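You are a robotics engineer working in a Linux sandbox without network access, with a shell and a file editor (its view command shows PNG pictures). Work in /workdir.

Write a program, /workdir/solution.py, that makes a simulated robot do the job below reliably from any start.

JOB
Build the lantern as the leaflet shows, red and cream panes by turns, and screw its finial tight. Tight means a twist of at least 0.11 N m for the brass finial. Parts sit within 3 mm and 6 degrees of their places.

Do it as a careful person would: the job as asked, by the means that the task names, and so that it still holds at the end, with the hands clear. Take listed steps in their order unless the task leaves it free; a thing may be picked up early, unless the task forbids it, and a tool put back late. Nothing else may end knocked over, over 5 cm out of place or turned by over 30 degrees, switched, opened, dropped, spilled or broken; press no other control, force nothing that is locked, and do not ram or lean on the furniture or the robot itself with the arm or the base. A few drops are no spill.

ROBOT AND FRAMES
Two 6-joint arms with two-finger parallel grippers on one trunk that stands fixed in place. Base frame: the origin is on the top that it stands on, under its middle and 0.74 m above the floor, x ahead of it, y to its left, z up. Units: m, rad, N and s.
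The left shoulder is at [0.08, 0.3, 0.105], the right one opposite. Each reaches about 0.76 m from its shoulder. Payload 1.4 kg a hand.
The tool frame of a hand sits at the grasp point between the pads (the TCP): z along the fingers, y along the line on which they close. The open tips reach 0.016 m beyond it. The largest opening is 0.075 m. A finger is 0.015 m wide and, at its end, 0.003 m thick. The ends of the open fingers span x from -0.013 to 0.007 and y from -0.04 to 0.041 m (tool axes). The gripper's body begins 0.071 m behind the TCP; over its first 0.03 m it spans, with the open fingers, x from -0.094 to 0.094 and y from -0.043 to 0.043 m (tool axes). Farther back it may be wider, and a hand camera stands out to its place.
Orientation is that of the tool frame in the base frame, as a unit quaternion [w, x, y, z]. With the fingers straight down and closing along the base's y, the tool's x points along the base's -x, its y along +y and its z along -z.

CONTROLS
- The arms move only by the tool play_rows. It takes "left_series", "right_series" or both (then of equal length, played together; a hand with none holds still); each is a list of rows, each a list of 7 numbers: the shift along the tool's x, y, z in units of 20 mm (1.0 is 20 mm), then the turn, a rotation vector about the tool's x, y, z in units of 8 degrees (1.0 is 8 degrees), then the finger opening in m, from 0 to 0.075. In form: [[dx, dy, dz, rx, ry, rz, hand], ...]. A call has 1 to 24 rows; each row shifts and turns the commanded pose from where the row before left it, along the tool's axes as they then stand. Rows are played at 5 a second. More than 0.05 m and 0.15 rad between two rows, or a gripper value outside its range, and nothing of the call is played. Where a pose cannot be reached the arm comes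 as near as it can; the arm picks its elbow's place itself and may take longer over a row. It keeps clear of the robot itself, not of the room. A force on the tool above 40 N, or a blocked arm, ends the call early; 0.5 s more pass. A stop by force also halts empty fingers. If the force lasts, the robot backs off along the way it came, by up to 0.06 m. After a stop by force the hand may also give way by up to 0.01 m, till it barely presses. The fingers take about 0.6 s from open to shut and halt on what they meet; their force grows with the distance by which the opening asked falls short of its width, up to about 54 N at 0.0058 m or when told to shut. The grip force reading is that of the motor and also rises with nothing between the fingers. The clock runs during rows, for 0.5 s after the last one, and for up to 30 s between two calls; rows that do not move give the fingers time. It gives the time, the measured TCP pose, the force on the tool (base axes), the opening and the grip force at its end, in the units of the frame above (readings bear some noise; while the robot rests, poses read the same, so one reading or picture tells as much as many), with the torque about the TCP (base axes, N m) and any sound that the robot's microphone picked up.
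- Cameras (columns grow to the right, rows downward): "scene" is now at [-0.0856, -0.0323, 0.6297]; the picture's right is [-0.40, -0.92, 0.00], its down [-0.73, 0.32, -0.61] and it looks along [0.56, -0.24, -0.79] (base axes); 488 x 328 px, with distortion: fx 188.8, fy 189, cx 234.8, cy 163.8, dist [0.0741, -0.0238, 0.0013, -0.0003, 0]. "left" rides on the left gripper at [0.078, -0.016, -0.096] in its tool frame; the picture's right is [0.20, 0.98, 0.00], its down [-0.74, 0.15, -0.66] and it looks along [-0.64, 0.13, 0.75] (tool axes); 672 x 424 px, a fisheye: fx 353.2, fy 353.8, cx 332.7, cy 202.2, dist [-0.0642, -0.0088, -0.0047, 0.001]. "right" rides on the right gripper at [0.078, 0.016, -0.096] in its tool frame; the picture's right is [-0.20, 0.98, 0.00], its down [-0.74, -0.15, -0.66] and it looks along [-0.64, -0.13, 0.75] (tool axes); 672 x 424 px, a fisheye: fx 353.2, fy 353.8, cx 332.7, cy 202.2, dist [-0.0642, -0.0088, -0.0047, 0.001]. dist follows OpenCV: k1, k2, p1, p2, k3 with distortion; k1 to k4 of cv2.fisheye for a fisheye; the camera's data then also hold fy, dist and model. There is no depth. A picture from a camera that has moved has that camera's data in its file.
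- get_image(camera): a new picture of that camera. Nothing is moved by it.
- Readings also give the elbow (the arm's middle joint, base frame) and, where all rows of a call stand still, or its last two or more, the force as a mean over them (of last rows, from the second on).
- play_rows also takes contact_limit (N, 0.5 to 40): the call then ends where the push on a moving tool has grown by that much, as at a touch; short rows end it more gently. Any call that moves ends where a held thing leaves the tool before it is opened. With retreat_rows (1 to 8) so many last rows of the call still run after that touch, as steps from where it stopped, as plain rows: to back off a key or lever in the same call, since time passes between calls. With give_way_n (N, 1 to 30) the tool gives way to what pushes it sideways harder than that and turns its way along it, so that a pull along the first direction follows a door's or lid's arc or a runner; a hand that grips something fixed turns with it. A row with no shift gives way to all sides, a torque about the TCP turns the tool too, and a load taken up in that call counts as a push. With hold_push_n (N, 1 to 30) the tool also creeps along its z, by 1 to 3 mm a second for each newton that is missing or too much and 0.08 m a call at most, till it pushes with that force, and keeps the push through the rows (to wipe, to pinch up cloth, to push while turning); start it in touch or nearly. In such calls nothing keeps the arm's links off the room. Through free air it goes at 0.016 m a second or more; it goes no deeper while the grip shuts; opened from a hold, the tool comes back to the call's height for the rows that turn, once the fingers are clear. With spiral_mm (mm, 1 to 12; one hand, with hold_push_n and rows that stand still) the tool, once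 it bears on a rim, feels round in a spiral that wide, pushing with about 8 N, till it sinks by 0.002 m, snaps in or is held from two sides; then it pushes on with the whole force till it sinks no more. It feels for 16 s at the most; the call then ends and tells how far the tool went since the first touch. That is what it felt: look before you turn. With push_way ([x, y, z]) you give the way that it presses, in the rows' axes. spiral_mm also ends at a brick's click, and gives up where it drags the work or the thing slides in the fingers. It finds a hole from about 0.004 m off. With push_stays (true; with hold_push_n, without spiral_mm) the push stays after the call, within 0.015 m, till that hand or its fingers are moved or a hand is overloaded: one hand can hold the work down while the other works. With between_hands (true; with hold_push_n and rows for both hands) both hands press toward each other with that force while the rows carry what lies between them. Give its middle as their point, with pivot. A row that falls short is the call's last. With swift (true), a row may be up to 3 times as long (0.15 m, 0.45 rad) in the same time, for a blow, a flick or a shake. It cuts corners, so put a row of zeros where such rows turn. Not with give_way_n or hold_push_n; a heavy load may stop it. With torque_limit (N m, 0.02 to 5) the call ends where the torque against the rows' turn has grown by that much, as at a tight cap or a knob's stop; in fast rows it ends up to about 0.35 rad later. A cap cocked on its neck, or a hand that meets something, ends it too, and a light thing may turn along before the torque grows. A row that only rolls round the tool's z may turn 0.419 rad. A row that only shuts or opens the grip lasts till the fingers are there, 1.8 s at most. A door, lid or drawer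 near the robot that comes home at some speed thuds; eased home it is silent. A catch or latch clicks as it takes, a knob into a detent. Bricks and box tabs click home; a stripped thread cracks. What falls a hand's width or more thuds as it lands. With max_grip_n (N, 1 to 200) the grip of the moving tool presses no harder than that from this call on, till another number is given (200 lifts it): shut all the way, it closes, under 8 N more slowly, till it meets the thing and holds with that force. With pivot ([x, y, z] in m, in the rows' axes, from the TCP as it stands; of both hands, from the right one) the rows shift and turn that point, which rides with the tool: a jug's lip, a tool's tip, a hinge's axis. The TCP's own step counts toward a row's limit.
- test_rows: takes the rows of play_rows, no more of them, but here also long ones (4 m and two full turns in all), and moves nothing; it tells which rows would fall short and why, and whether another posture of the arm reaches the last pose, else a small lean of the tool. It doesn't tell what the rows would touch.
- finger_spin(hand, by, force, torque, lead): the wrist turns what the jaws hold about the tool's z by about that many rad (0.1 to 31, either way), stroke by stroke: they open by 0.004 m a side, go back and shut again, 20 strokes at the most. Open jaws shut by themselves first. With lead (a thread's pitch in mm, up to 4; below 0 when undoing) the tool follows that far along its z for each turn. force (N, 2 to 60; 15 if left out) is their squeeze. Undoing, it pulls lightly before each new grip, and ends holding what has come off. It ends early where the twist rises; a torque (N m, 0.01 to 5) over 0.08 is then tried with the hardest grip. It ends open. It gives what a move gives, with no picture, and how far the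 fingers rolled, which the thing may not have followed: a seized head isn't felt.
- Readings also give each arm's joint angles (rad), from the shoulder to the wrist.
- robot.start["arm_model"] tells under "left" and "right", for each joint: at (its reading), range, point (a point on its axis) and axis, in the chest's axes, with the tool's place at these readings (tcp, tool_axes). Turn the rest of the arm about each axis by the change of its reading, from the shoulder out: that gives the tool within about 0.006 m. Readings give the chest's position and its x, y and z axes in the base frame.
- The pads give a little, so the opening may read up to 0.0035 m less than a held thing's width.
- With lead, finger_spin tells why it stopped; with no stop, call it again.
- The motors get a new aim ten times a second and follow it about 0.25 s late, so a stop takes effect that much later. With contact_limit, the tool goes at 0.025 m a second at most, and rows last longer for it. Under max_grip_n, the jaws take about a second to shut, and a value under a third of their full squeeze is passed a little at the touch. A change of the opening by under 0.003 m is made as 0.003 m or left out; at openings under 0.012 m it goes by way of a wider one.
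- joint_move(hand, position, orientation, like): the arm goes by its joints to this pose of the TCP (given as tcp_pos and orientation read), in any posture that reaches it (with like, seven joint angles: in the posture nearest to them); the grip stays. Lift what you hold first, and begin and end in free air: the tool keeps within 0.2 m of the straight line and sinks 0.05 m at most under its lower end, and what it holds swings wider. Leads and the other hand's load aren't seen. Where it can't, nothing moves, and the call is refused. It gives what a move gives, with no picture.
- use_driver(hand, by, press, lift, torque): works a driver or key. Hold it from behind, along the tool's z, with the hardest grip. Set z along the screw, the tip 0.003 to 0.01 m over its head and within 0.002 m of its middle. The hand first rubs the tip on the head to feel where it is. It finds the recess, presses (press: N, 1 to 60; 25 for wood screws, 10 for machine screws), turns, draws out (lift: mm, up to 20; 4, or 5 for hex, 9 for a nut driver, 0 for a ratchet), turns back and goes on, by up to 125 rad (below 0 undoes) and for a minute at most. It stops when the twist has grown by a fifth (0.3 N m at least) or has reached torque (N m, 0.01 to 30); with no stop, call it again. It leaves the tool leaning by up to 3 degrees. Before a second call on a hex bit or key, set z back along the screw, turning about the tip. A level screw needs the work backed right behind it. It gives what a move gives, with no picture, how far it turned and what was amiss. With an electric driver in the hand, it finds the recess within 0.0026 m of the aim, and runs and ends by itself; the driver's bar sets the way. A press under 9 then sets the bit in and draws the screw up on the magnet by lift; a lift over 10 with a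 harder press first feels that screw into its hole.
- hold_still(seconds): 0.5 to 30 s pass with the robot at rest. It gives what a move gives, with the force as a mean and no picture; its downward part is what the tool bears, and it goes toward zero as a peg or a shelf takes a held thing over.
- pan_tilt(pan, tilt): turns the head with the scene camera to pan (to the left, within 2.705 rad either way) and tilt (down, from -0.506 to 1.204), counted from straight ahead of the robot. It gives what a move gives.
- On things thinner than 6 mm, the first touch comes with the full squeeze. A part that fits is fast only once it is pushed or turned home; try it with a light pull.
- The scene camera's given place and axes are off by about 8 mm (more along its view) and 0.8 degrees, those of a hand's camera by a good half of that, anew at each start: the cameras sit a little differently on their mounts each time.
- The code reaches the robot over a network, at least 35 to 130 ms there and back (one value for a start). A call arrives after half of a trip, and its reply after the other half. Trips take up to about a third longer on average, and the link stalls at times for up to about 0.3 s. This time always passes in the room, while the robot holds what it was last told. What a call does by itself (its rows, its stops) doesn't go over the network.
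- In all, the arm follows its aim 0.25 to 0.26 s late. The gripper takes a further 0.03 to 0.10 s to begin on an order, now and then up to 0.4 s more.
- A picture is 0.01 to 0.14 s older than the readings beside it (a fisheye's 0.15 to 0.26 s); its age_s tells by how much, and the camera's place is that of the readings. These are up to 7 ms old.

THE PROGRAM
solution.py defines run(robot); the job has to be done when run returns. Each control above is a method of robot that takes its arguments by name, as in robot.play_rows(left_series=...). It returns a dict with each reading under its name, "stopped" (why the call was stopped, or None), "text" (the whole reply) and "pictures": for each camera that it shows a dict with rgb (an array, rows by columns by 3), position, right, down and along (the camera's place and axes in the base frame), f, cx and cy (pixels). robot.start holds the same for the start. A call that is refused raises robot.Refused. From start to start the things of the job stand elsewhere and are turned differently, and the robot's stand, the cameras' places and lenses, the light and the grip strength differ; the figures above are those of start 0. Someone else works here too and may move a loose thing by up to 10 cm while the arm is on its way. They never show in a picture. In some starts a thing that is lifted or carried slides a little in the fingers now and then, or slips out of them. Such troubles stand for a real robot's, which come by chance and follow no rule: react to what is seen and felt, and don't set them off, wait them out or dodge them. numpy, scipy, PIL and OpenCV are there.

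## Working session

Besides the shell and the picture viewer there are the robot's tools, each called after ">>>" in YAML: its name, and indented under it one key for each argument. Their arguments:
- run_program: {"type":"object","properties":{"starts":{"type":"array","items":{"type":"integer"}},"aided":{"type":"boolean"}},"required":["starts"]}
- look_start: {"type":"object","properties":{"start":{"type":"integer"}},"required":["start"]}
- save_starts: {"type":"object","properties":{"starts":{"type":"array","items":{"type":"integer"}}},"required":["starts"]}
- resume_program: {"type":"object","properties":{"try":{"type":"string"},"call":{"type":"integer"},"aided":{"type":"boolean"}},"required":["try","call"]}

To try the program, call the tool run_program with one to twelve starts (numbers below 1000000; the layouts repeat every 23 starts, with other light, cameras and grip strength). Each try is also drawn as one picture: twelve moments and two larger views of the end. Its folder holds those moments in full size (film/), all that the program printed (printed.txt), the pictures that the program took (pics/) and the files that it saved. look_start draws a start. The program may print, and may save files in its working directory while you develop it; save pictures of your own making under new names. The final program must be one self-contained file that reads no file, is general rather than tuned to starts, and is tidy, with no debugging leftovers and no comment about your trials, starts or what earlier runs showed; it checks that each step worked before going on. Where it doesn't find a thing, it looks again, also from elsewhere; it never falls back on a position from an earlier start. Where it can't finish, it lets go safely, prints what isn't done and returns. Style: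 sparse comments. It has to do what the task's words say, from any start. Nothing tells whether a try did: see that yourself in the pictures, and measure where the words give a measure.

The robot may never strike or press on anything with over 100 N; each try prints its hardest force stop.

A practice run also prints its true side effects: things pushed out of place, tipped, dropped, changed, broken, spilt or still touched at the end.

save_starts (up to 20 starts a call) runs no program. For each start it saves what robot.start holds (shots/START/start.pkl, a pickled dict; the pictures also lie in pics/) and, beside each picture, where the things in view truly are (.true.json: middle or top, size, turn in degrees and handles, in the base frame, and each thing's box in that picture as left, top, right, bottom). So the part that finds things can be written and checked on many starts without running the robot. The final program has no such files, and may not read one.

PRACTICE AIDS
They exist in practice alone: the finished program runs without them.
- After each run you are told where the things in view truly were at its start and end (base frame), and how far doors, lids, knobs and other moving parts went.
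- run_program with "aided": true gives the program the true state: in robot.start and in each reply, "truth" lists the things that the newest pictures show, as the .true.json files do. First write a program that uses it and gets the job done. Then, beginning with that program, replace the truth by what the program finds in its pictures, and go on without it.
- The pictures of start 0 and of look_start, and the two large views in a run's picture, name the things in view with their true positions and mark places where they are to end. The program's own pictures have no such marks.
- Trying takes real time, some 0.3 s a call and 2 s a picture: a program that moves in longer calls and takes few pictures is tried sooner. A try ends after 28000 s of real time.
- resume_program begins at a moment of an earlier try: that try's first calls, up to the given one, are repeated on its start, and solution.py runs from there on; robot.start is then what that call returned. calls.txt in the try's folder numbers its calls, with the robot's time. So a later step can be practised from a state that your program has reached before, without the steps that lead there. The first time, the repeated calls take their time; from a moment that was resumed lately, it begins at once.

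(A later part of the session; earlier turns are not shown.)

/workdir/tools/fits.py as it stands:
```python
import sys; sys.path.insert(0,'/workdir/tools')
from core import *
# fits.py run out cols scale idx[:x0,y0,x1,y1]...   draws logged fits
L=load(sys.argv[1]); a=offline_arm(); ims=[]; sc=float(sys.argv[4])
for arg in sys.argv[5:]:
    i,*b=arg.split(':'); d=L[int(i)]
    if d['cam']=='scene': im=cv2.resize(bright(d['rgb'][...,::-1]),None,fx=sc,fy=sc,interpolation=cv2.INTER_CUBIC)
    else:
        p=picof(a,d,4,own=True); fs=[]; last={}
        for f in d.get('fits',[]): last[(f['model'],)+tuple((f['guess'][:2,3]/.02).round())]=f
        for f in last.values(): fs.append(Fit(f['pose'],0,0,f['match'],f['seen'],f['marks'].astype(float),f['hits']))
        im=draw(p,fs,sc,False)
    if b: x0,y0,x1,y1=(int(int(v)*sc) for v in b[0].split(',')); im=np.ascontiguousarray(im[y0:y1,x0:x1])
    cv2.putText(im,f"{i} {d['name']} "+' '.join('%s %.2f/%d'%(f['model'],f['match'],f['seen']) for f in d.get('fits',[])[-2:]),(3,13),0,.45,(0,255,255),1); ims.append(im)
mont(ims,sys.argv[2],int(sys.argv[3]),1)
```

```bash
cd /workdir; tail -n 95 runs/021_start0/trace.txt
```

```text
  see 70 [ 0.5 -1.4  0.4  0.  -0.2  0.1] 0.71/82 true-est [12.2  2.4  0.6] tilt 0/0.2
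  see 71 [-0.9  2.   0.2 -0.   0.2  0. ] 0.70/82 true-est [13.   0.4  0.3] tilt 0/0.0
  held 72 [ 1.4  1.3 -0.4  0.4 -0.1 -0.9] 0.71/73 used true-est [12.8 -0.5  0.7] tilt 0/0.4
  taken  0.0042 53.7
 PUT t509 c372
  lantern 73 [-2.3 -2.1  0.7 -0.1 -0.  -0.7] 0.71/607 true-est [11.8  2.2 -0.1]
  held 73 [-0.4 -3.7  0.6 -1.   0.1  0.1] 0.81/72 used true-est [11.2  2.  -0.7] tilt 0/1.1
  lantern 74 [1.5 0.9 0.  0.1 0.  0.3] 0.72/536 true-est [12.5  0.6 -0.2]
  lower [ 0.2 -0.8 16.1] -> [-0.3  1.3  4.9] True F -0.1 t531 c386
  lower [-1.   1.7  0.2] -> [-0.8  1.1 -0.5] False F 2.7 t536 c390
  lantern 75 [-0.9  0.  -0.4 -0.   0.1  0.1] 0.68/576 true-est [12.7  1.4  0.2]
  DONE  true-est [12.2 -0.4  0.3] tilt 2/0.2
TAKE pane [ 304.4 -383.2] tilt 15 h 0.122 t542 c395
  see 76 [ 0.6 -1.2  0.4  0.  -0.1  0.3] 0.63/82 true-est [12.1  2.3  0.6] tilt 0/0.1
  see 77 [ 0.6  1.1  0.4 -0.  -0.1  0. ] 0.70/82 true-est [11.7  1.2  0.2] tilt 0/0.3
  held 78 [-0.5  1.2 -0.3  0.3  0.5 -0.4] 0.63/73 used true-est [11.7  0.5  1. ] tilt 1/0.6
  taken  0.0042 53.6
 PUT t558 c406
  lantern 79 [0.3 0.5 0.6 0.1 0.1 0.2] 0.81/492 true-est [13.2  1.  -0.3]
  held 79 [-0.1 -2.8  0.4 -0.8 -0.   0.1] 0.75/72 used true-est [13.   1.1  0.4] tilt 0/0.5
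  lantern 80 [-0.3  0.7 -0.2  0.1  0.   0. ] 0.76/488 true-est [13.9  1.2 -0.1]
  lower [ 1.1 -1.3 16. ] -> [ 0.2 -0.1  7. ] True F -0.2 t574 c422
  lower [ 0.1 -0.  -0.1] -> [ 0.5 -0.5 -0.9] False F 3.8 t579 c426
  lantern 81 [-0.1 -0.8 -0.2 -0.1  0.  -0.1] 0.74/525 true-est [13.1  1.4  0. ]
  DONE  true-est [12.4  1.5 -0. ] tilt 0/0.1
TAKE pane [ 349.4 -383.4] tilt 15 h 0.122 t585 c431
  see 82 [ 0.5 -1.1 -0.2  0.  -0.2  0.4] 0.77/82 true-est [12.3  2.6  1.2] tilt 0/0.2
  see 83 [ 0.2 -1.6  0.3 -0.  -0.   0.1] 0.73/82 true-est [12.2  4.1  0.9] tilt 0/0.3
  held 84 [-0.1  4.5 -1.1  1.5  0.  -0.1] 0.68/71 used true-est [12.9  0.7  2.1] tilt 0/1.5
  taken  0.0042 54.3
 PUT t600 c443
  lantern 85 [ 1.  -0.5 -0.5 -0.3 -0.3 -0. ] 0.61/394 true-est [12.5  0.6  0.5]
  held 85 [-0.2 -3.6  0.6 -1.   0.1  0.4] 0.60/70 used true-est [11.1  2.1  1.2] tilt 1/1.0
  lantern 86 [-1.1  0.1  1.1  0.   0.2 -0.1] 0.64/349 true-est [12.8  1.6 -0.6]
  lower [ 0.6 -0.3 15.4] -> [-0.   0.2  5. ] True F -0.6 t623 c464
  lower [0.8 0.5 0.2] -> [ 0.3  0.7 -2.3] False F 2.3 t628 c468
  lantern 87 [ 0.5  0.  -1.1  0.1 -0.   0.2] 0.63/421 true-est [12.7  1.1  0.5]
  DONE  true-est [11.8  1.8  0.4] tilt 0/0.3
TAKE pane [ 394.4 -383.6] tilt 15 h 0.122 t634 c473
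  see 88 [ 1.4 -1.2 -0.1 -0.  -0.3  0.8] 0.81/80 true-est [11.5  2.8  1.1] tilt 0/0.3
  see 89 [-0.6 -1.6  0.3 -0.   0.  -0.4] 0.67/82 true-est [12.1  4.4  0.8] tilt 0/0.3
  held 90 [-0.8  5.4 -1.1  1.6 -0.3 -4.2] 0.55/88 used true-est [14.4  1.3  3.7] tilt 0/1.5
  taken  0.0042 54.0
 PUT t652 c487
  lantern 91 [ 0.1  1.6  0.8  0.3 -0.   0. ] 0.66/372 true-est [14.2  0.8 -0.3]
  held 91 [ 0.2 -4.6  1.2 -1.6 -0.2 -0.2] 0.59/86 used true-est [11.   1.7  2.6] tilt 2/1.5
  lantern 92 [ 0.1 -0.6 -0.6 -0.2 -0.2 -0. ] 0.65/347 true-est [13.6  0.8  0.3]
  lower [-0.3 -1.4 15.9] -> [-0.2 -1.1 10.5] False F 1.6 t672 c506
  lower [-0.5 -0.  14.9] -> [-0.1  0.6 10.5] False F 1.8 t685 c521
  lower [ 0.6 -0.7 15.1] -> [ 0.7  0.3 10.5] False F 3.2 t698 c536
  lower [-0.9 -0.9 14.2] -> [-0.6 -0.2 10.4] False F 1.7 t710 c551
  lower [-0.  -2.9 17. ] -> [ 0.6 -1.3 10.7] False F 1.5 t716 c557
  lower [ 0.3  0.8 14.3] -> [ 1.3  1.6 10.7] False F 1.9 t724 c566
  lower [-0.7 -2.3 15.3] -> [-0.2 -1.4 10.7] False F 2.7 t734 c577
  lower [-1.3 -0.  15.9] -> [-0.7  1.3 10.5] False F 2.9 t747 c592
  lantern 93 [-0.9 -0.4  0.7  0.   0.3  0. ] 0.61/339 true-est [13.3  1.6 -0.4]
  lower [-0.3  1.7 14.4] -> [-0.1  2.2  9.4] False F 3.0 t755 c601
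  lower [ 0.8 -2.1 16.2] -> [ 1.  -1.3 10. ] False F 1.8 t764 c611
  lower [-1.7 -1.9 15.3] -> [-1.1 -1.  10.2] False F 1.0 t777 c626
  lower [ 0.9  0.6 16.1] -> [1.6 2.1 9.7] False F 2.5 t785 c635
  lower [-0.2 -3.7 15.2] -> [ 0.3 -2.   9.9] False F 3.0 t795 c646
  lower [-2.1 -0.2 15.3] -> [-1.7  1.2  9.9] False F 2.5 t802 c653
  lower [-0.9  1.6 15.4] -> [-0.   2.7  9.1] False F 3.3 t819 c674
  lower [-0.1 -1.1 15.9] -> [ 0.6  0.2 10. ] False F 1.3 t830 c687
  lantern 94 [ 0.1  0.   0.3 -0.  -0.1 -0. ] 0.61/340 true-est [13.3  1.5 -0.7]
  lower [-1.2 -3.5 16. ] -> [-0.3 -2.5  9.1] False F 1.8 t856 c717
  steer failed [ 0.2 -0.3 -0.5] [  9.  -3.  99.  66.  85. -14.] t869 c732
  lower [ 1.5 -0.1 14.4] -> [1.7 1.  9. ] False F 3.0 t880 c745
  lower [ 0.8 -3.2 15. ] -> [ 1.1 -2.1  9.1] False F 2.0 t892 c759
  lower [ 0.3  2.5 16.4] -> [0.3 2.8 9. ] False F 1.8 t900 c768
  lower [-1.3 -0.2 14.4] -> [-1.5  0.8  9.4] False F 2.4 t909 c778
  lower [ 1.8 -1.9 14.8] -> [ 2.  -1.   9.5] False F 1.2 t920 c790
  lower [-2.   1.2 15.9] -> [-2.2  0.8  9.1] False F 1.3 t932 c804
  lantern 95 [-0.3 -0.7 -0.1 -0.1 -0.   0. ] 0.65/351 true-est [12.6  1.9 -0.6]
  lower [ 0.  -0.3 16.4] -> [0.2 0.1 9.8] False F 1.9 t949 c824
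  lower [-2.3 -2.6 15.8] -> [-1.9 -1.3  9.4] False F 1.4 t957 c833
  lower [-1.   3.2 15.5] -> [-1.8  2.8  9.4] False F 2.7 t964 c841
  lower [-1.3 -4.2 14.9] -> [-1.  -3.2  9.4] False F 1.4 t973 c851
  lower [ 1.4  2.1 14.7] -> [1.6 2.7 8.9] False F 2.0 t981 c860
  lower [-1.  -2.1 16. ] -> [-0.4 -0.8  9. ] False F 1.5 t994 c874
  DONE the pane doesn't go in true-est [ 9.3  3.6 19.3] tilt 0/0.3
Traceback (most recent call last):
  File "solution.py", line 1851, in probe
    save(w,'state_c%d.pkl'%CALLS[0]); step(*args); done+=1
                                      ~~~~^^^^^^^
  File "solution.py", line 1716, in install
    self.put(seat)
    ~~~~~~~~^^^^^^
  File "solution.py", line 1803, in g
    try: r=f(self,*a,**k)
           ~^^^^^^^^^^^^^
  File "solution.py", line 1683, in put
    raise Trouble(f"the {part.name} doesn't go in")
<run_path>.Trouble: the pane doesn't go in
```

```bash
cd /workdir; cat src/b_vision.py
```

```text
# ---------------------------------------------------------------- pictures

def ramp(x, low, high):
    return np.clip((x - low) / (high - low), 0, 1)


# By the log of red over green, the log of green over blue, and the brightness.
TINTS = {
    "wood": lambda u, v, b: ramp(u, 0.33, 0.47),
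    "brass": lambda u, v, b: ramp(v - u, 0.25, 0.5) * ramp(b, 20, 35),
    "white": lambda u, v, b: ramp(u + v, 0.34, 0.24) * ramp(b, 45, 70),
    "red": lambda u, v, b: ramp(u - v, 0.55, 0.8),
}


class Picture:
    def __init__(self, data):
        self.rgb = np.asarray(data["rgb"], np.float32)
        self.soft = cv2.GaussianBlur(self.rgb, (0, 0), 0.6)
        u, _, v = np.linalg.svd(np.array([data["right"], data["down"], data["along"]], float).T)
        self.read = pose(data["position"], u @ v)
        self.pose = self.read
        self.f = np.array([data["f"], data.get("fy", data["f"])], float)
        self.c = np.array([data["cx"], data["cy"]], float)
        self.k = np.r_[np.asarray(data.get("dist", []), float), np.zeros(5)][:5]
        self.fisheye = data.get("model") == "fisheye"
        self.size = np.array(self.rgb.shape[1::-1])
        self.blind = np.zeros(self.rgb.shape[:2], np.uint8)
        self.tints = {}

    def tint(self, name):
        """How much each pixel looks like a material, from 0 to 1."""
        if name not in self.tints:
            r, g, b = np.moveaxis(np.log(self.soft + 4), -1, 0)
            self.tints[name] = TINTS[name](r - g, g - b, self.soft.max(2)).astype(np.float32)
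        return self.tints[name]

    def pixels(self, c):
        """Pixels of points given in the camera's axes."""
        k = self.k
        if self.fisheye:
            r = np.hypot(c[..., 0], c[..., 1]) + 1e-12
            t = np.minimum(np.arctan2(r, c[..., 2]), 1.35)
            s = t * t
            m = c[..., :2] * (t * (1 + s * (k[0] + s * (k[1] + s * (k[2] + s * k[3])))) / r)[..., None]
        else:
            x, y = (c[..., i] / np.maximum(c[..., 2], 1e-3) for i in (0, 1))
            s = np.minimum(x * x + y * y, 3.0)
            g = 1 + s * (k[0] + s * (k[1] + s * k[4]))
            m = np.stack([x * g + 2 * k[2] * x * y + k[3] * (s + 2 * x * x),
                          y * g + 2 * k[3] * x * y + k[2] * (s + 2 * y * y)], -1)
        return m * self.f + self.c

    def project(self, points):
        return self.pixels(apply(inv(self.pose), points))

    def rays(self, uv):
        """Unit rays through pixels, in the camera's axes."""
        uv = np.asarray(uv, float)
        m = (uv - self.c) / self.f
        for _ in range(25):
            if self.fisheye:
                t = np.linalg.norm(m, axis=-1, keepdims=True)
                c = np.concatenate([unit(m) * np.sin(t), np.cos(t)], -1)
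            else:
                c = unit(np.concatenate([m, np.ones_like(m[..., :1])], -1))
            m = m + 0.8 * (uv - self.pixels(c)) / self.f
        return c

    def on_level(self, uv, z):
        d = self.rays(uv) @ self.pose[:3, :3].T
        return self.pose[:3, 3] + d * ((z - self.pose[2, 3]) / np.minimum(d[..., 2], -1e-3))[..., None]

    def usable(self, uv, border=4):
        inside = ((uv > border) & (uv < self.size - 1 - border)).all(-1)
        if self.fisheye:
            inside &= np.linalg.norm(uv - self.c, axis=-1) < 0.49 * self.size[0]
        i = np.clip(np.rint(uv), 0, self.size - 1).astype(int)
        return inside & (self.blind[i[..., 1], i[..., 0]] == 0)

    def sample(self, uv, image=None):
        image = self.soft if image is None else image
        m = np.ascontiguousarray(uv, np.float32).reshape(-1, 2)
        count = len(m)
        m = np.vstack([m, np.zeros((-count % 512 + 512, 2), np.float32)]).reshape(-1, 512, 2)
        out = cv2.remap(image, m, None, cv2.INTER_LINEAR, borderMode=cv2.BORDER_REPLICATE)
        return out.reshape((-1,) + image.shape[2:])[:count].reshape(uv.shape[:-1] + image.shape[2:])


# ---------------------------------------------------------------- models and their fit

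# Colour steps across an edge, seen from its inner side to its outer side.
BRIGHTER = np.array([0.33, 0.33, 0.33])
GREENER = np.array([0.0, 1.0, 0.0])
BLUER = np.array([-0.5, 0.0, 1.3])
REDDER = np.array([1.5, -1.0, -0.5])
TO_BRASS = np.array([-0.1, 1.2, -0.6])
ANY = np.zeros(3)
OUTER, RING, HOLE, FOOT, HEAD, PIN, SILK, RIB = range(1, 9)


def marks_of(points, along, outward, step, tag):
    """Rows of point, direction, outer side, colour step and tag."""
    n = len(points)
    return np.hstack([np.broadcast_to(a, (n, 3)) for a in (points, along, outward, step)] + [np.full((n, 1), tag)])


def spaced(a, b, count):
    a, b = np.asarray(a, float), np.asarray(b, float)
    return a + (b - a) * (np.arange(count)[:, None] + 0.5) / count


class Model:
    """Edges to look for, convex solids that hide them, and balls (x, y, z, radius) for its bulk."""

    def __init__(self):
        self.marks = np.zeros((0, 13))
        self.contours = []
        self.solids = []
        self.balls = np.zeros((0, 4))

    def line(self, a, b, outward, step, count, tag=0):
        self.marks = np.vstack([self.marks, marks_of(spaced(a, b, count), unit(np.subtract(b, a)), outward, step, tag)])

    def circle(self, centre, r, step, count, tag=0, outward=None):
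        a = np.arange(count) * 2 * np.pi / count
        out = np.c_[np.cos(a), np.sin(a), 0 * a]
        rows = marks_of(np.asarray(centre) + r * out, np.cross(Z, out), out if outward is None else outward, step, tag)
        self.marks = np.vstack([self.marks, rows])

    def round(self, r0, z0, r1, z1, step, count, tag=0):
        """The outline of a cone or cylinder about the z axis."""
        r, z = spaced((r0, z0), (r1, z1), count).T
        slope = (r1 - r0) / (z1 - z0)

        def contour(eye):
            c = (r + slope * (eye[2] - z)) / max(length(eye[:2]), 1e-6)
            ok = np.tile(np.abs(c) < 0.95, 2)
            a = heading(eye) + np.outer([-1, 1], np.arccos(c.clip(-1, 1))).ravel()
            out = np.c_[np.cos(a), np.sin(a), 0 * a]
            points = out * np.tile(r, 2)[:, None] + np.outer(np.tile(z, 2), Z)
            return marks_of(points, unit(Z + slope * out), out, step, tag)[ok]

        self.contours.append(contour)

    def rim(self, r, z, below, above, step, count, tag=0):
        """A round edge between faces with (r, z) normals, which counts where just one of them is seen."""
        a = np.arange(count) * 2 * np.pi / count
        out = np.c_[np.cos(a), np.sin(a), 0 * a]
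        points, faces = out * r + z * Z, [out * n[0] + Z * n[1] for n in (below, above)]
        rows = marks_of(points, np.cross(Z, out), sum(faces), step, tag)
        self.contours.append(lambda eye: rows[np.prod([((eye - points) * n).sum(1) for n in faces], 0) < 0])

    def lathe(self, profile, step, spacing):
        """A solid turned about the z axis, from (r, z) points in mm that go up its side."""
        p = np.array([(0, profile[0][1])] + profile + [(0, profile[-1][1])]) * MM
        normals = unit(np.diff(p, axis=0)[:, ::-1] * [1, -1])
        for (r0, z0), (r1, z1), below, above in zip(p[1:], p[2:], normals, normals[1:]):
            if below[0] * above[1] - below[1] * above[0] > 0:
                self.rim(r0, z0, below, above, step, 4 + int(r0 / 0.0004), OUTER)
            if z1 > z0:
                self.round(r0, z0, r1, z1, step, 1 + int((z1 - z0) / spacing), OUTER)
                self.prism((0, 0), r0, z0, r1, z1, 16 if max(r0, r1) > 0.005 else 8)

    def rod(self, a, b, r, step, count, tag=0):
        points, along = np.tile(spaced(a, b, count), (2, 1)), unit(np.subtract(b, a))
        sides = np.repeat([-1.0, 1.0], count)[:, None]

        def contour(eye):
            out = unit(np.cross(along, eye - points)) * sides
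            return marks_of(points + r * out, along, out, step, tag)

        self.contours.append(contour)

    def crease(self, a, b, face, other, step, count, tag=0):
        """An edge between two faces, which counts where just one of them is seen."""
        rows = marks_of(spaced(a, b, count), unit(np.subtract(b, a)), np.add(face, other), step, tag)
        self.contours.append(lambda eye: rows[:count * int(np.dot(face, eye - a) * np.dot(other, eye - a) < 0)])

    def prism(self, centre, r0, z0, r1, z1, sides=12):
        a = (np.arange(sides) + 0.5) * 2 * np.pi / sides
        c = np.cos(np.pi / sides)
        slope = (r1 - r0) / (z1 - z0) * c
        n = np.c_[np.cos(a), np.sin(a), np.full(sides, -slope)]
        walls = np.c_[n, n[:, :2] @ np.asarray(centre)[:2] + r0 * c - slope * z0] / np.hypot(1, slope)
        self.solids.append(np.vstack([walls, [0, 0, 1, z1], [0, 0, -1, -z0]]))

    def box(self, low, high, t=np.eye(4)):
        self.solids.append(box_solid(low, high, t))

    def include(self, other, t):
        def contour(eye):
            m = other.seen_from(apply(inv(t), eye))
            return np.hstack([apply(t, m[:, :3]), m[:, 3:6] @ t[:3, :3].T, m[:, 6:9] @ t[:3, :3].T, m[:, 9:]])

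        self.contours.append(contour)
        self.solids += [moved_solid(s, t) for s in other.solids]
        return self

    def seen_from(self, eye):
        return np.vstack([self.marks] + [contour(eye) for contour in self.contours])


def strung(a, b, count, radius=0.0):
    t = np.linspace(0, 1, count)[:, None]
    return np.c_[np.asarray(a) * (1 - t) + np.asarray(b) * t, np.full(count, radius)]


def moved_balls(balls, t):
    return np.c_[apply(t, balls[:, :3]), balls[:, 3]]


def box_solid(low, high, t=np.eye(4)):
    return moved_solid(np.c_[np.vstack([np.eye(3), -np.eye(3)]), np.r_[high, -np.asarray(low)]], t)


def moved_solid(planes, t):
    n = planes[:, :3] @ t[:3, :3].T
    return np.c_[n, planes[:, 3] + n @ t[:3, 3]]


def hidden(points, eye, solids, grow=-0.0003):
    out = np.zeros(len(points), bool)
    d = eye - points
    for s in solids:
        k = d @ s[:, :3].T
        k[np.abs(k) < 1e-12] = 1e-12
        t = (s[:, 3] + grow - points @ s[:, :3].T) / k
        out |= np.where(k < 0, t, 0).max(1).clip(0) < np.where(k > 0, t, 1).min(1).clip(None, 1)
    return out


def find_edges(pic, uv, normal, step, reach):
    """For each mark the offset along its normal of the best colour step, and its strength."""
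    s = np.arange(-reach - 1.5, reach + 1.51, 0.5)
    along = normal[:, ::-1] * [1, -1]
    grid = (uv[:, None, None] + normal[:, None, None] * s[None, :, None, None]
            + along[:, None, None] * np.array([-1.2, 0, 1.2])[None, None, :, None])
    v = pic.sample(grid).mean(2)
    rise = v[:, 4:] - v[:, :-4]
    signed = np.abs(step).sum(1) > 0
    g = np.where(signed[:, None], (rise * step[:, None]).sum(2), np.linalg.norm(rise, axis=2) * 0.6)
    s = s[2:-2]
    peak = np.zeros_like(g, bool)
    peak[:, 1:-1] = (g[:, 1:-1] >= g[:, :-2]) & (g[:, 1:-1] > g[:, 2:])
    strength = g / (6 + 0.1 * v[:, 2:-2].mean(2))
    merit = np.where(peak, np.tanh(np.maximum(strength, 0) / 2.5) * np.exp(-0.5 * (s / (0.9 * reach)) ** 2), 0)
    k = merit.argmax(1).clip(1, len(s) - 2)
    i = np.arange(len(uv))
    a, b, c = g[i, k - 1], g[i, k], g[i, k + 1]
    fine = np.clip(0.5 * (a - c) / np.minimum(a - 2 * b + c, -1e-6), -0.5, 0.5)
    return s[k] + 0.5 * fine, np.where(merit[i, k] > 0, strength[i, k], 0)


class Fit:
    """A model's pose in the base frame, with what the edges tell about it (own axes)."""

    def __init__(self, t, info, pull, match, seen, marks, hits):
        self.pose, self.info, self.pull = t, info, pull
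        self.match, self.seen = match, seen
        self.marks, self.hits = marks, hits

    def share(self, tag):
        mine = self.marks[:, 12] == tag
        return float(self.hits[mine].mean()) if mine.sum() >= 3 else 0.0


def outline(pic, model, t, others=()):
    """The marks of a model that a picture should show."""
    to_cam = inv(pic.pose) @ t
    eye = inv(to_cam)[:3, 3]
    marks = model.seen_from(eye)
    marks = marks[pic.usable(pic.pixels(apply(to_cam, marks[:, :3])))]
    marks = marks[~hidden(marks[:, :3], eye, model.solids)]
    beside = marks[:, :3] + 0.0004 * unit(marks[:, 6:9])
    behind = beside + 0.004 * unit(beside - eye)
    if OUTER in marks[:, 12]:
        marks = marks[(marks[:, 12] != OUTER) | ~hidden(behind, 2 * beside - eye, model.solids, 0.0)]
    if len(others) and len(marks):
        marks = marks[~hidden(apply(t, marks[:, :3]), pic.pose[:3, 3], others, 0.0015)]
    return marks


def edge_rows(pic, marks, t, reach):
    to_cam = inv(pic.pose) @ t
    r = to_cam[:3, :3]
    c = apply(to_cam, marks[:, :3])
    uv = pic.pixels(c)
    slope = np.stack([(pic.pixels(c + 1e-5 * r[:, i]) - uv) / 1e-5 for i in range(3)], -1)
    normal = unit(np.einsum("nij,nj->ni", slope, marks[:, 3:6]))[:, ::-1] * [1, -1]
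    side = np.einsum("ni,nij,nj->n", normal, slope, marks[:, 6:9])
    normal = normal * np.where(side < 0, -1, 1)[:, None]
    offset, strength = find_edges(pic, uv, normal, marks[:, 9:12], reach)
    g = np.einsum("ni,nij->nj", normal, slope)
    return np.hstack([g, np.cross(marks[:, :3], g)]), offset, strength


def fit(pics, model, guess, spread, reaches=(4, 3, 2, 2, 1.5), others=(), start=None):
    """Fits a model to the edges in pictures; spread is the guess's 6 x 6 covariance or deviations."""
    pics = pics if isinstance(pics, (list, tuple)) else [pics]
    spread = np.asarray(spread, float)
    prior = np.linalg.inv(spread if spread.ndim == 2 else np.diag(spread ** 2 + 1e-14))
    t = guess if start is None else start
    for n, reach in enumerate(reaches):
        if n % 2 == 0:
            marks = [outline(p, model, t, others) for p in pics]
        rows = [edge_rows(p, m, t, reach) for p, m in zip(pics, marks) if len(m)]
        if not rows:
            return Fit(t, np.zeros((6, 6)), np.zeros(6), 0.0, 0, np.zeros((0, 13)), np.zeros(0, bool))
        jac, offset, strength = (np.concatenate(a) for a in zip(*rows))
        trust = np.clip((strength - 0.35) / 1.2, 0, 1) / 0.6 ** 2
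        d = np.zeros(6)
        for scale in np.geomspace(reach, max(0.5, 0.25 * reach), 5):
            w = trust / (1 + ((offset - jac @ d) / scale) ** 2) ** 2
            info = jac.T @ (jac * w[:, None])
            d = np.linalg.solve(info + prior, jac.T @ (w * offset) + prior @ gap(t, guess))
        t = nudged(t, d)
    miss = offset - jac @ d
    hits = (np.abs(miss) < 0.8) & (strength > 0.6)
    return Fit(t, info, jac.T @ (w * miss), float(hits.mean()), len(hits), np.vstack(marks), hits)


def sweep(pic, model, poses, blur=2.0, others=(), around=None):
    """How well the model's edges meet the picture's at each of many nearby poses."""
    around = poses[len(poses) // 2] if around is None else around
    marks = outline(pic, model, around, others)
    if len(marks) < 8:
        return np.zeros(len(poses))
    marks = marks[::max(1, len(marks) // 160)]
    image = cv2.GaussianBlur(pic.rgb, (0, 0), blur * 0.6)
    to_cam = inv(pic.pose)
    base = apply(to_cam @ around, marks[:, :3])
    r = (to_cam @ around)[:3, :3]
    uv = pic.pixels(base)
    normal = unit(pic.pixels(base + 1e-5 * marks[:, 3:6] @ r.T) - uv)[:, ::-1] * [1, -1]
    side = ((pic.pixels(base + 1e-5 * marks[:, 6:9] @ r.T) - uv) * normal).sum(1)
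    normal = normal * np.where(side < 0, -blur, blur)[:, None] * 0.75
    t = to_cam @ np.asarray(poses)
    uv = pic.pixels(np.einsum("kij,nj->kni", t[:, :3, :3], marks[:, :3]) + t[:, None, :3, 3])
    a, b = pic.sample(uv - normal, image), pic.sample(uv + normal, image)
    signed = np.abs(marks[:, 9:12]).sum(1) > 0
    g = np.where(signed, ((b - a) * marks[:, 9:12]).sum(2), 0.4 * np.linalg.norm(b - a, axis=2))
    return (np.tanh(g / (12 + 0.1 * (a + b).mean(2))) * pic.usable(uv)).mean(1)
```

```bash
cd /workdir; head -n 110 runs/021_start0/trace.txt | cut -c1-140; ls runs/021_start0; python3 tools/fits.py 21 /workdir/view/a.png 4 2 84:230,60,450,424 89:230,60,450,424 90:230,60,450,424 91:230,60,450,424
```

```text
TAKE candle [ 119.1 -450.5] tilt 8 h 0.040 t73 c42
  see 18 [ 1.2  0.7 -0.4 -0.1 -0.2  0.3] 0.86/112 true-est [12.7  1.7  0.1] tilt 0/0.3
  see 19 [-0.1 -1.   0.  -0.4 -0.1 -0.3] 0.79/111 true-est [12.8  2.4  0. ] tilt 0/0.7
  held 20 [ 0.6 -0.4 -0.2 -0.1 -0.3  0. ] 0.62/71 used true-est [13.1  2.4  0.7] tilt 0/0.7
  taken  0.0369 16.9
 PUT t99 c52
  lantern 21 [ 1.5  0.   0.6 -0.1 -0.3  0.1] 0.91/258 true-est [12.6  1.  -0.6]
  held 21 [-0.1 -0.1 -0.3  0.1  0.3 -0. ] 0.72/71 kept true-est [12.3  0.5 -0. ] tilt 1/0.1
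  lantern 22 [-0.7 -0.2  0.7 -0.   0.1 -0.1] 0.88/255 true-est [12.8  1.6 -1.4]
  lower [-0.3 -0.9 12.9] -> [-0.2  1.   1.8] True F 0.3 t125 c75
  lower [-0.7 -0.  -0.8] -> [-0.3  0.5 -2. ] False F 3.3 t130 c79
  lantern 23 [ 0.1 -0.3 -0.4 -0.   0.1  0. ] 0.86/312 true-est [12.5  1.7 -0.9]
  DONE  true-est [11.6  0.7 -0.9] tilt 0/0.2
TAKE base [ 359.6 -175.7] tilt 12 h 0.038 t137 c84
  see 24 [ 0.6  0.7 -0.1  0.1 -0.2  0.1] 0.88/261 true-est [12.8  0.9 -0.8] tilt 0/0.3
  see 25 [-0.5  0.2 -0.5  0.   0.1 -0.1] 0.88/242 true-est [13.2  1.1 -0.3] tilt 0/0.2
  held 26 [ 0.1  0.2  0.   0.  -0.1 -0. ] 0.74/274 used true-est [12.8  1.1 -3.4] tilt 1/0.6
  taken  0.0458 32.4
  see 27 [-0.2  0.3  0.4 -0.1  0.   0. ] 0.89/268 true-est [13.5  1.2 -0.4] tilt 0/0.1
TAKE post [195.4 -22.1] tilt 10 h 0.133 t169 c104
  see 28 [-0.8 -0.5 -0.5  0.4 -0.1 -0. ] 0.66/112 true-est [12.6  0.1  0.5] tilt 0/0.4
  see 29 [ 0.8  0.1  0.  -0.3  0.1 -0. ] 0.71/112 true-est [11.7 -0.3  0.5] tilt 0/0.1
  held 30 [-0.1 -0.6 -0.8 -0.5  0.1  0. ] 0.73/88 used true-est [12.5 -0.5  2.7] tilt 0/0.5
  taken  0.0117 44.2
 PUT t184 c114
  lantern 31 [ 1.5 -0.3 -0.4  0.  -0.   0.3] 0.91/112 true-est [13.  -0.2  0. ]
  held 31 [ 0.  -0.   1.4  0.5 -0.3  0. ] 0.82/87 kept true-est [11.6 -0.6  2.8] tilt 0/0.2
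  lantern 32 [-0.8  0.1  0.6 -0.1  0.  -0.2] 0.89/109 true-est [13.3  0.5 -0.6]
  lower [ 0.2 -0.9 15.4] -> [0.1 0.5 5.9] True F 0.6 t200 c130
  lower [-0.5  0.1  0.6] -> [-0.5 -0.6 -3. ] True F -0.1 t205 c133
  lantern 33 [-0.2 -0.4 -0.8 -0.  -0.2  0.1] 0.80/198 true-est [12.9  0.9  0.2]
  DONE  true-est [12.5  1.9 -0.1] tilt 0/0.2
TAKE post [241.4 -22.2] tilt 10 h 0.133 t211 c138
  see 34 [-1.   0.4 -0.4  0.6 -0.1  0. ] 0.61/112 true-est [12.8 -0.4  0.4] tilt 0/0.6
  see 35 [-0.1 -1.1  0.4 -0.5  0.1 -0. ] 0.69/112 true-est [12.7  0.1 -0. ] tilt 0/0.1
  held 36 [-0.2 -0.2  0.1 -0.1 -0.   0. ] 0.56/86 used true-est [12.6 -0.1  1.5] tilt 0/0.0
  taken  0.0117 41.8
 PUT t227 c150
  lantern 37 [-0.  -0.4  0.2 -0.1  0.1  0. ] 0.85/209 true-est [12.5  0.9  0.1]
  held 37 [-0.3 -0.   0.3  0.1  0.1  0. ] 0.80/86 kept true-est [11.9  1.2  0.6] tilt 0/0.1
  lantern 38 [0.2 0.1 0.5 0.1 0.  0. ] 0.84/210 true-est [12.6  0.7 -0.4]
  lower [-0.  -0.8 14.3] -> [-0.1  1.2  6.5] True F -1.5 t243 c162
  lower [-1.   0.5 -0.3] -> [-0.7  1.  -1.5] False F 1.7 t248 c166
  lantern 39 [-0.2  0.2 -0.8 -0.3 -0.1  0. ] 0.80/310 true-est [12.9  0.9  0.4]
  DONE  true-est [12.6  1.1  0. ] tilt 0/0.5
TAKE post [195.4  23.9] tilt 10 h 0.133 t254 c171
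  see 40 [-0.3 -0.2 -0.6  0.4 -0.   0. ] 0.78/112 true-est [11.9 -0.2  0.6] tilt 0/0.4
  see 41 [-0.4  1.   0.8  0.2 -0.   0. ] 0.71/112 true-est [12.3 -0.9 -0.1] tilt 0/0.5
  held 42 [-0.4 -0.4 -0.7 -0.4  0.4 -0. ] 0.78/87 used true-est [12.8 -0.9  1.7] tilt 0/0.5
  taken  0.0117 43.5
 PUT t270 c182
  lantern 43 [ 0.8 -0.1  0.4  0.1 -0.1 -0.3] 0.80/362 true-est [12.6  0.2 -0. ]
  held 43 [ 0.  -0.4  0.9  0.1 -0.2  0. ] 0.85/86 kept true-est [11.3  0.2  1.3] tilt 1/0.7
  lantern 44 [0.3 0.7 0.3 0.1 0.  0.1] 0.78/363 true-est [13.3 -0.2 -0.3]
  lower [-0.3 -1.1 14.9] -> [-0.5  1.1  5.2] True F -0.9 t288 c201
  lower [-0.3 -0.3 -1.1] -> [-0.6  0.1 -2.2] False F 3.7 t293 c205
  lantern 45 [-0.5 -0.4 -1.2 -0.   0.   0.1] 0.77/454 true-est [12.9  0.3  0.9]
  DONE  true-est [12.5  0.3  0.6] tilt 0/0.4
TAKE post [241.4  23.8] tilt 10 h 0.133 t300 c210
  see 46 [-0.8  0.1 -0.3  0.5  0.  -0. ] 0.84/112 true-est [12.4 -0.3  0.3] tilt 0/0.5
  see 47 [ 0.5 -0.7  0.2 -0.2  0.  -0. ] 0.81/112 true-est [11.8  0.1  0.1] tilt 0/0.3
  held 48 [-0.6 -0.6 -0.2 -0.2 -0.1 -0. ] 0.72/89 used true-est [12.  -0.  -0.1] tilt 0/0.1
  taken  0.0117 44.5
 PUT t315 c220
  lantern 49 [-0.6 -0.2  0.9 -0.1  0.2  0.1] 0.81/495 true-est [12.8  0.9  0. ]
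  held 49 [-0.4 -0.   0.3  0.1  0.1 -0. ] 0.54/89 kept true-est [11.7  0.9  1. ] tilt 0/0.2
  lantern 50 [0.1 0.8 0.2 0.2 0.  0.1] 0.82/497 true-est [13.5  0.8 -0.2]
  lower [ 0.2 -0.8 14.6] -> [-0.3  0.1  4.3] True F -0.4 t336 c237
  lower [-0.2  0.1 -0.1] -> [-0.2  0.3 -1.2] False F 3.4 t341 c241
  lantern 51 [-0.3 -1.  -0.2 -0.1  0.1 -0.3] 0.80/585 true-est [12.6  1.2 -0. ]
  DONE  true-est [12.9  1.3 -0.1] tilt 0/0.2
TAKE post [195.4  69.9] tilt 14 h 0.133 t347 c246
  see 52 [ 0.4 -0.3 -0.1  0.3 -0.3  0. ] 0.71/112 true-est [11.5 -0.1  0.1] tilt 0/0.5
  see 53 [-1.  -0.6  0.6 -0.5  0.3 -0. ] 0.71/112 true-est [12.1 -0.2 -0.5] tilt 0/0.2
  held 54 [-0.3 -0.4 -1.  -0.2  0.4 -0. ] 0.70/90 used true-est [12.5 -0.8  1.2] tilt 1/0.9
  taken  0.0117 40.8
 PUT t365 c259
  lantern 55 [-0.5  0.6  0.1  0.3 -0.1 -0.1] 0.82/598 true-est [13.2  1.6 -0.1]
  held 55 [-0.1 -0.4  0.8  0.  -0.2  0. ] 0.53/88 kept true-est [11.4  1.1  1.8] tilt 0/0.2
  lantern 56 [ 0.2  0.1  0.1 -0.  -0.   0. ] 0.81/593 true-est [13.2  1.4 -0.2]
  lower [-0.  -1.7 15.2] -> [0.2 0.3 5.6] True F 0.0 t375 c269
  lower [-0.3  0.4  1. ] -> [-0.  -0.1 -2. ] False F 1.7 t381 c274
  lantern 57 [ 0.6 -0.7 -0.9 -0.2 -0.1  0.3] 0.76/691 true-est [12.5  0.9  0.7]
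  DONE  true-est [11.6  0.9  0.8] tilt 0/0.2
TAKE post [241.4  69.8] tilt 14 h 0.133 t387 c279
  see 58 [ 0.  -1.5  0.   0.2 -0.1 -0. ] 0.81/113 true-est [11.7  0.9 -0. ] tilt 0/0.3
  see 59 [-1.   0.7  1.   0.   0.  -0. ] 0.80/118 true-est [12.7  0.3 -1. ] tilt 0/0.3
  held 60 [ 0.5 -0.3  0.1  0.   0.2  0. ] 0.80/88 used true-est [13.1  0.2 -0.5] tilt 0/0.3
  taken  0.0117 44.8
 PUT t402 c289
  lantern 61 [-0.4  0.8  0.6  0.1  0.2 -0.1] 0.75/667 true-est [13.4  1.2  0.1]
  held 61 [ 0.2  0.2 -0.2 -0.  -0.  -0. ] 0.49/88 kept true-est [13.   1.2 -0.1] tilt 0/0.3
  lantern 62 [ 0.5 -0.3  0.4  0.  -0.1  0.1] 0.73/665 true-est [13.   0.8 -0.3]
  lower [-0.1 -2.  16.3] -> [-0.1  0.5  6.7] True F -0.1 t427 c311
  lower [-0.5  0.9  0. ] -> [-0.2  0.2 -0.7] False F 1.7 t432 c315
  lantern 63 [-0.5 -0.4 -0.8 -0.1  0.  -0.2] 0.71/821 true-est [12.6  1.3  0.5]
  DONE  true-est [12.6  1.1  0.6] tilt 0/0.1
TAKE pane [ 214.4 -382.7] tilt 15 h 0.122 t438 c320
  see 64 [ 0.6 -1.5  0.4  0.  -0.1  0.2] 0.70/82 true-est [12.1  2.2  0.6] tilt 0/0.1
  see 65 [-0.4  0.8  0.5 -0.   0.  -0.1] 0.65/82 true-est [12.5  1.4  0.1] tilt 0/0.1
  held 66 [ 0.8  1.5 -0.4  0.5  0.4 -0.5] 0.60/73 used true-est [12.7  0.4  1.2] tilt 1/0.7
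  taken  0.0042 53.8
 PUT t454 c331
  lantern 67 [ 1.3  0.8  1.  -0.2 -0.1  0.5] 0.76/548 true-est [13.4 -0.1 -0.5]
  held 67 [-0.  -3.1  0.4 -1.  -0.1  0. ] 0.76/72 used true-est [12.9 -0.3  0.3] tilt 0/0.5
  lantern 68 [-0.5 -0.2  0.5  0.  -0.2 -0.2] 0.80/519 true-est [13.3  0.4 -1. ]
  lower [-0.5  0.2 14.3] -> [0.1 0.5 6.7] True F 0.3 t479 c350
  lower [0.1 0.5 1.1] -> [ 0.5  0.3 -1.7] False F 2.1 t485 c355
  lantern 69 [ 0.6  0.5 -1.5  0.2  0.1 -0. ] 0.79/545 true-est [13.6 -0.3  0.5]
  DONE  true-est [14.  -0.7  0.4] tilt 0/0.2
calls.txt
film
film.png
log.pkl
pics
printed.txt
rec.pkl
solution.py
state_c104.pkl
state_c138.pkl
state_c171.pkl
state_c210.pkl
state_c246.pkl
state_c279.pkl
state_c320.pkl
state_c360.pkl
state_c395.pkl
state_c42.pkl
state_c431.pkl
state_c473.pkl
state_c84.pkl
trace.txt
```

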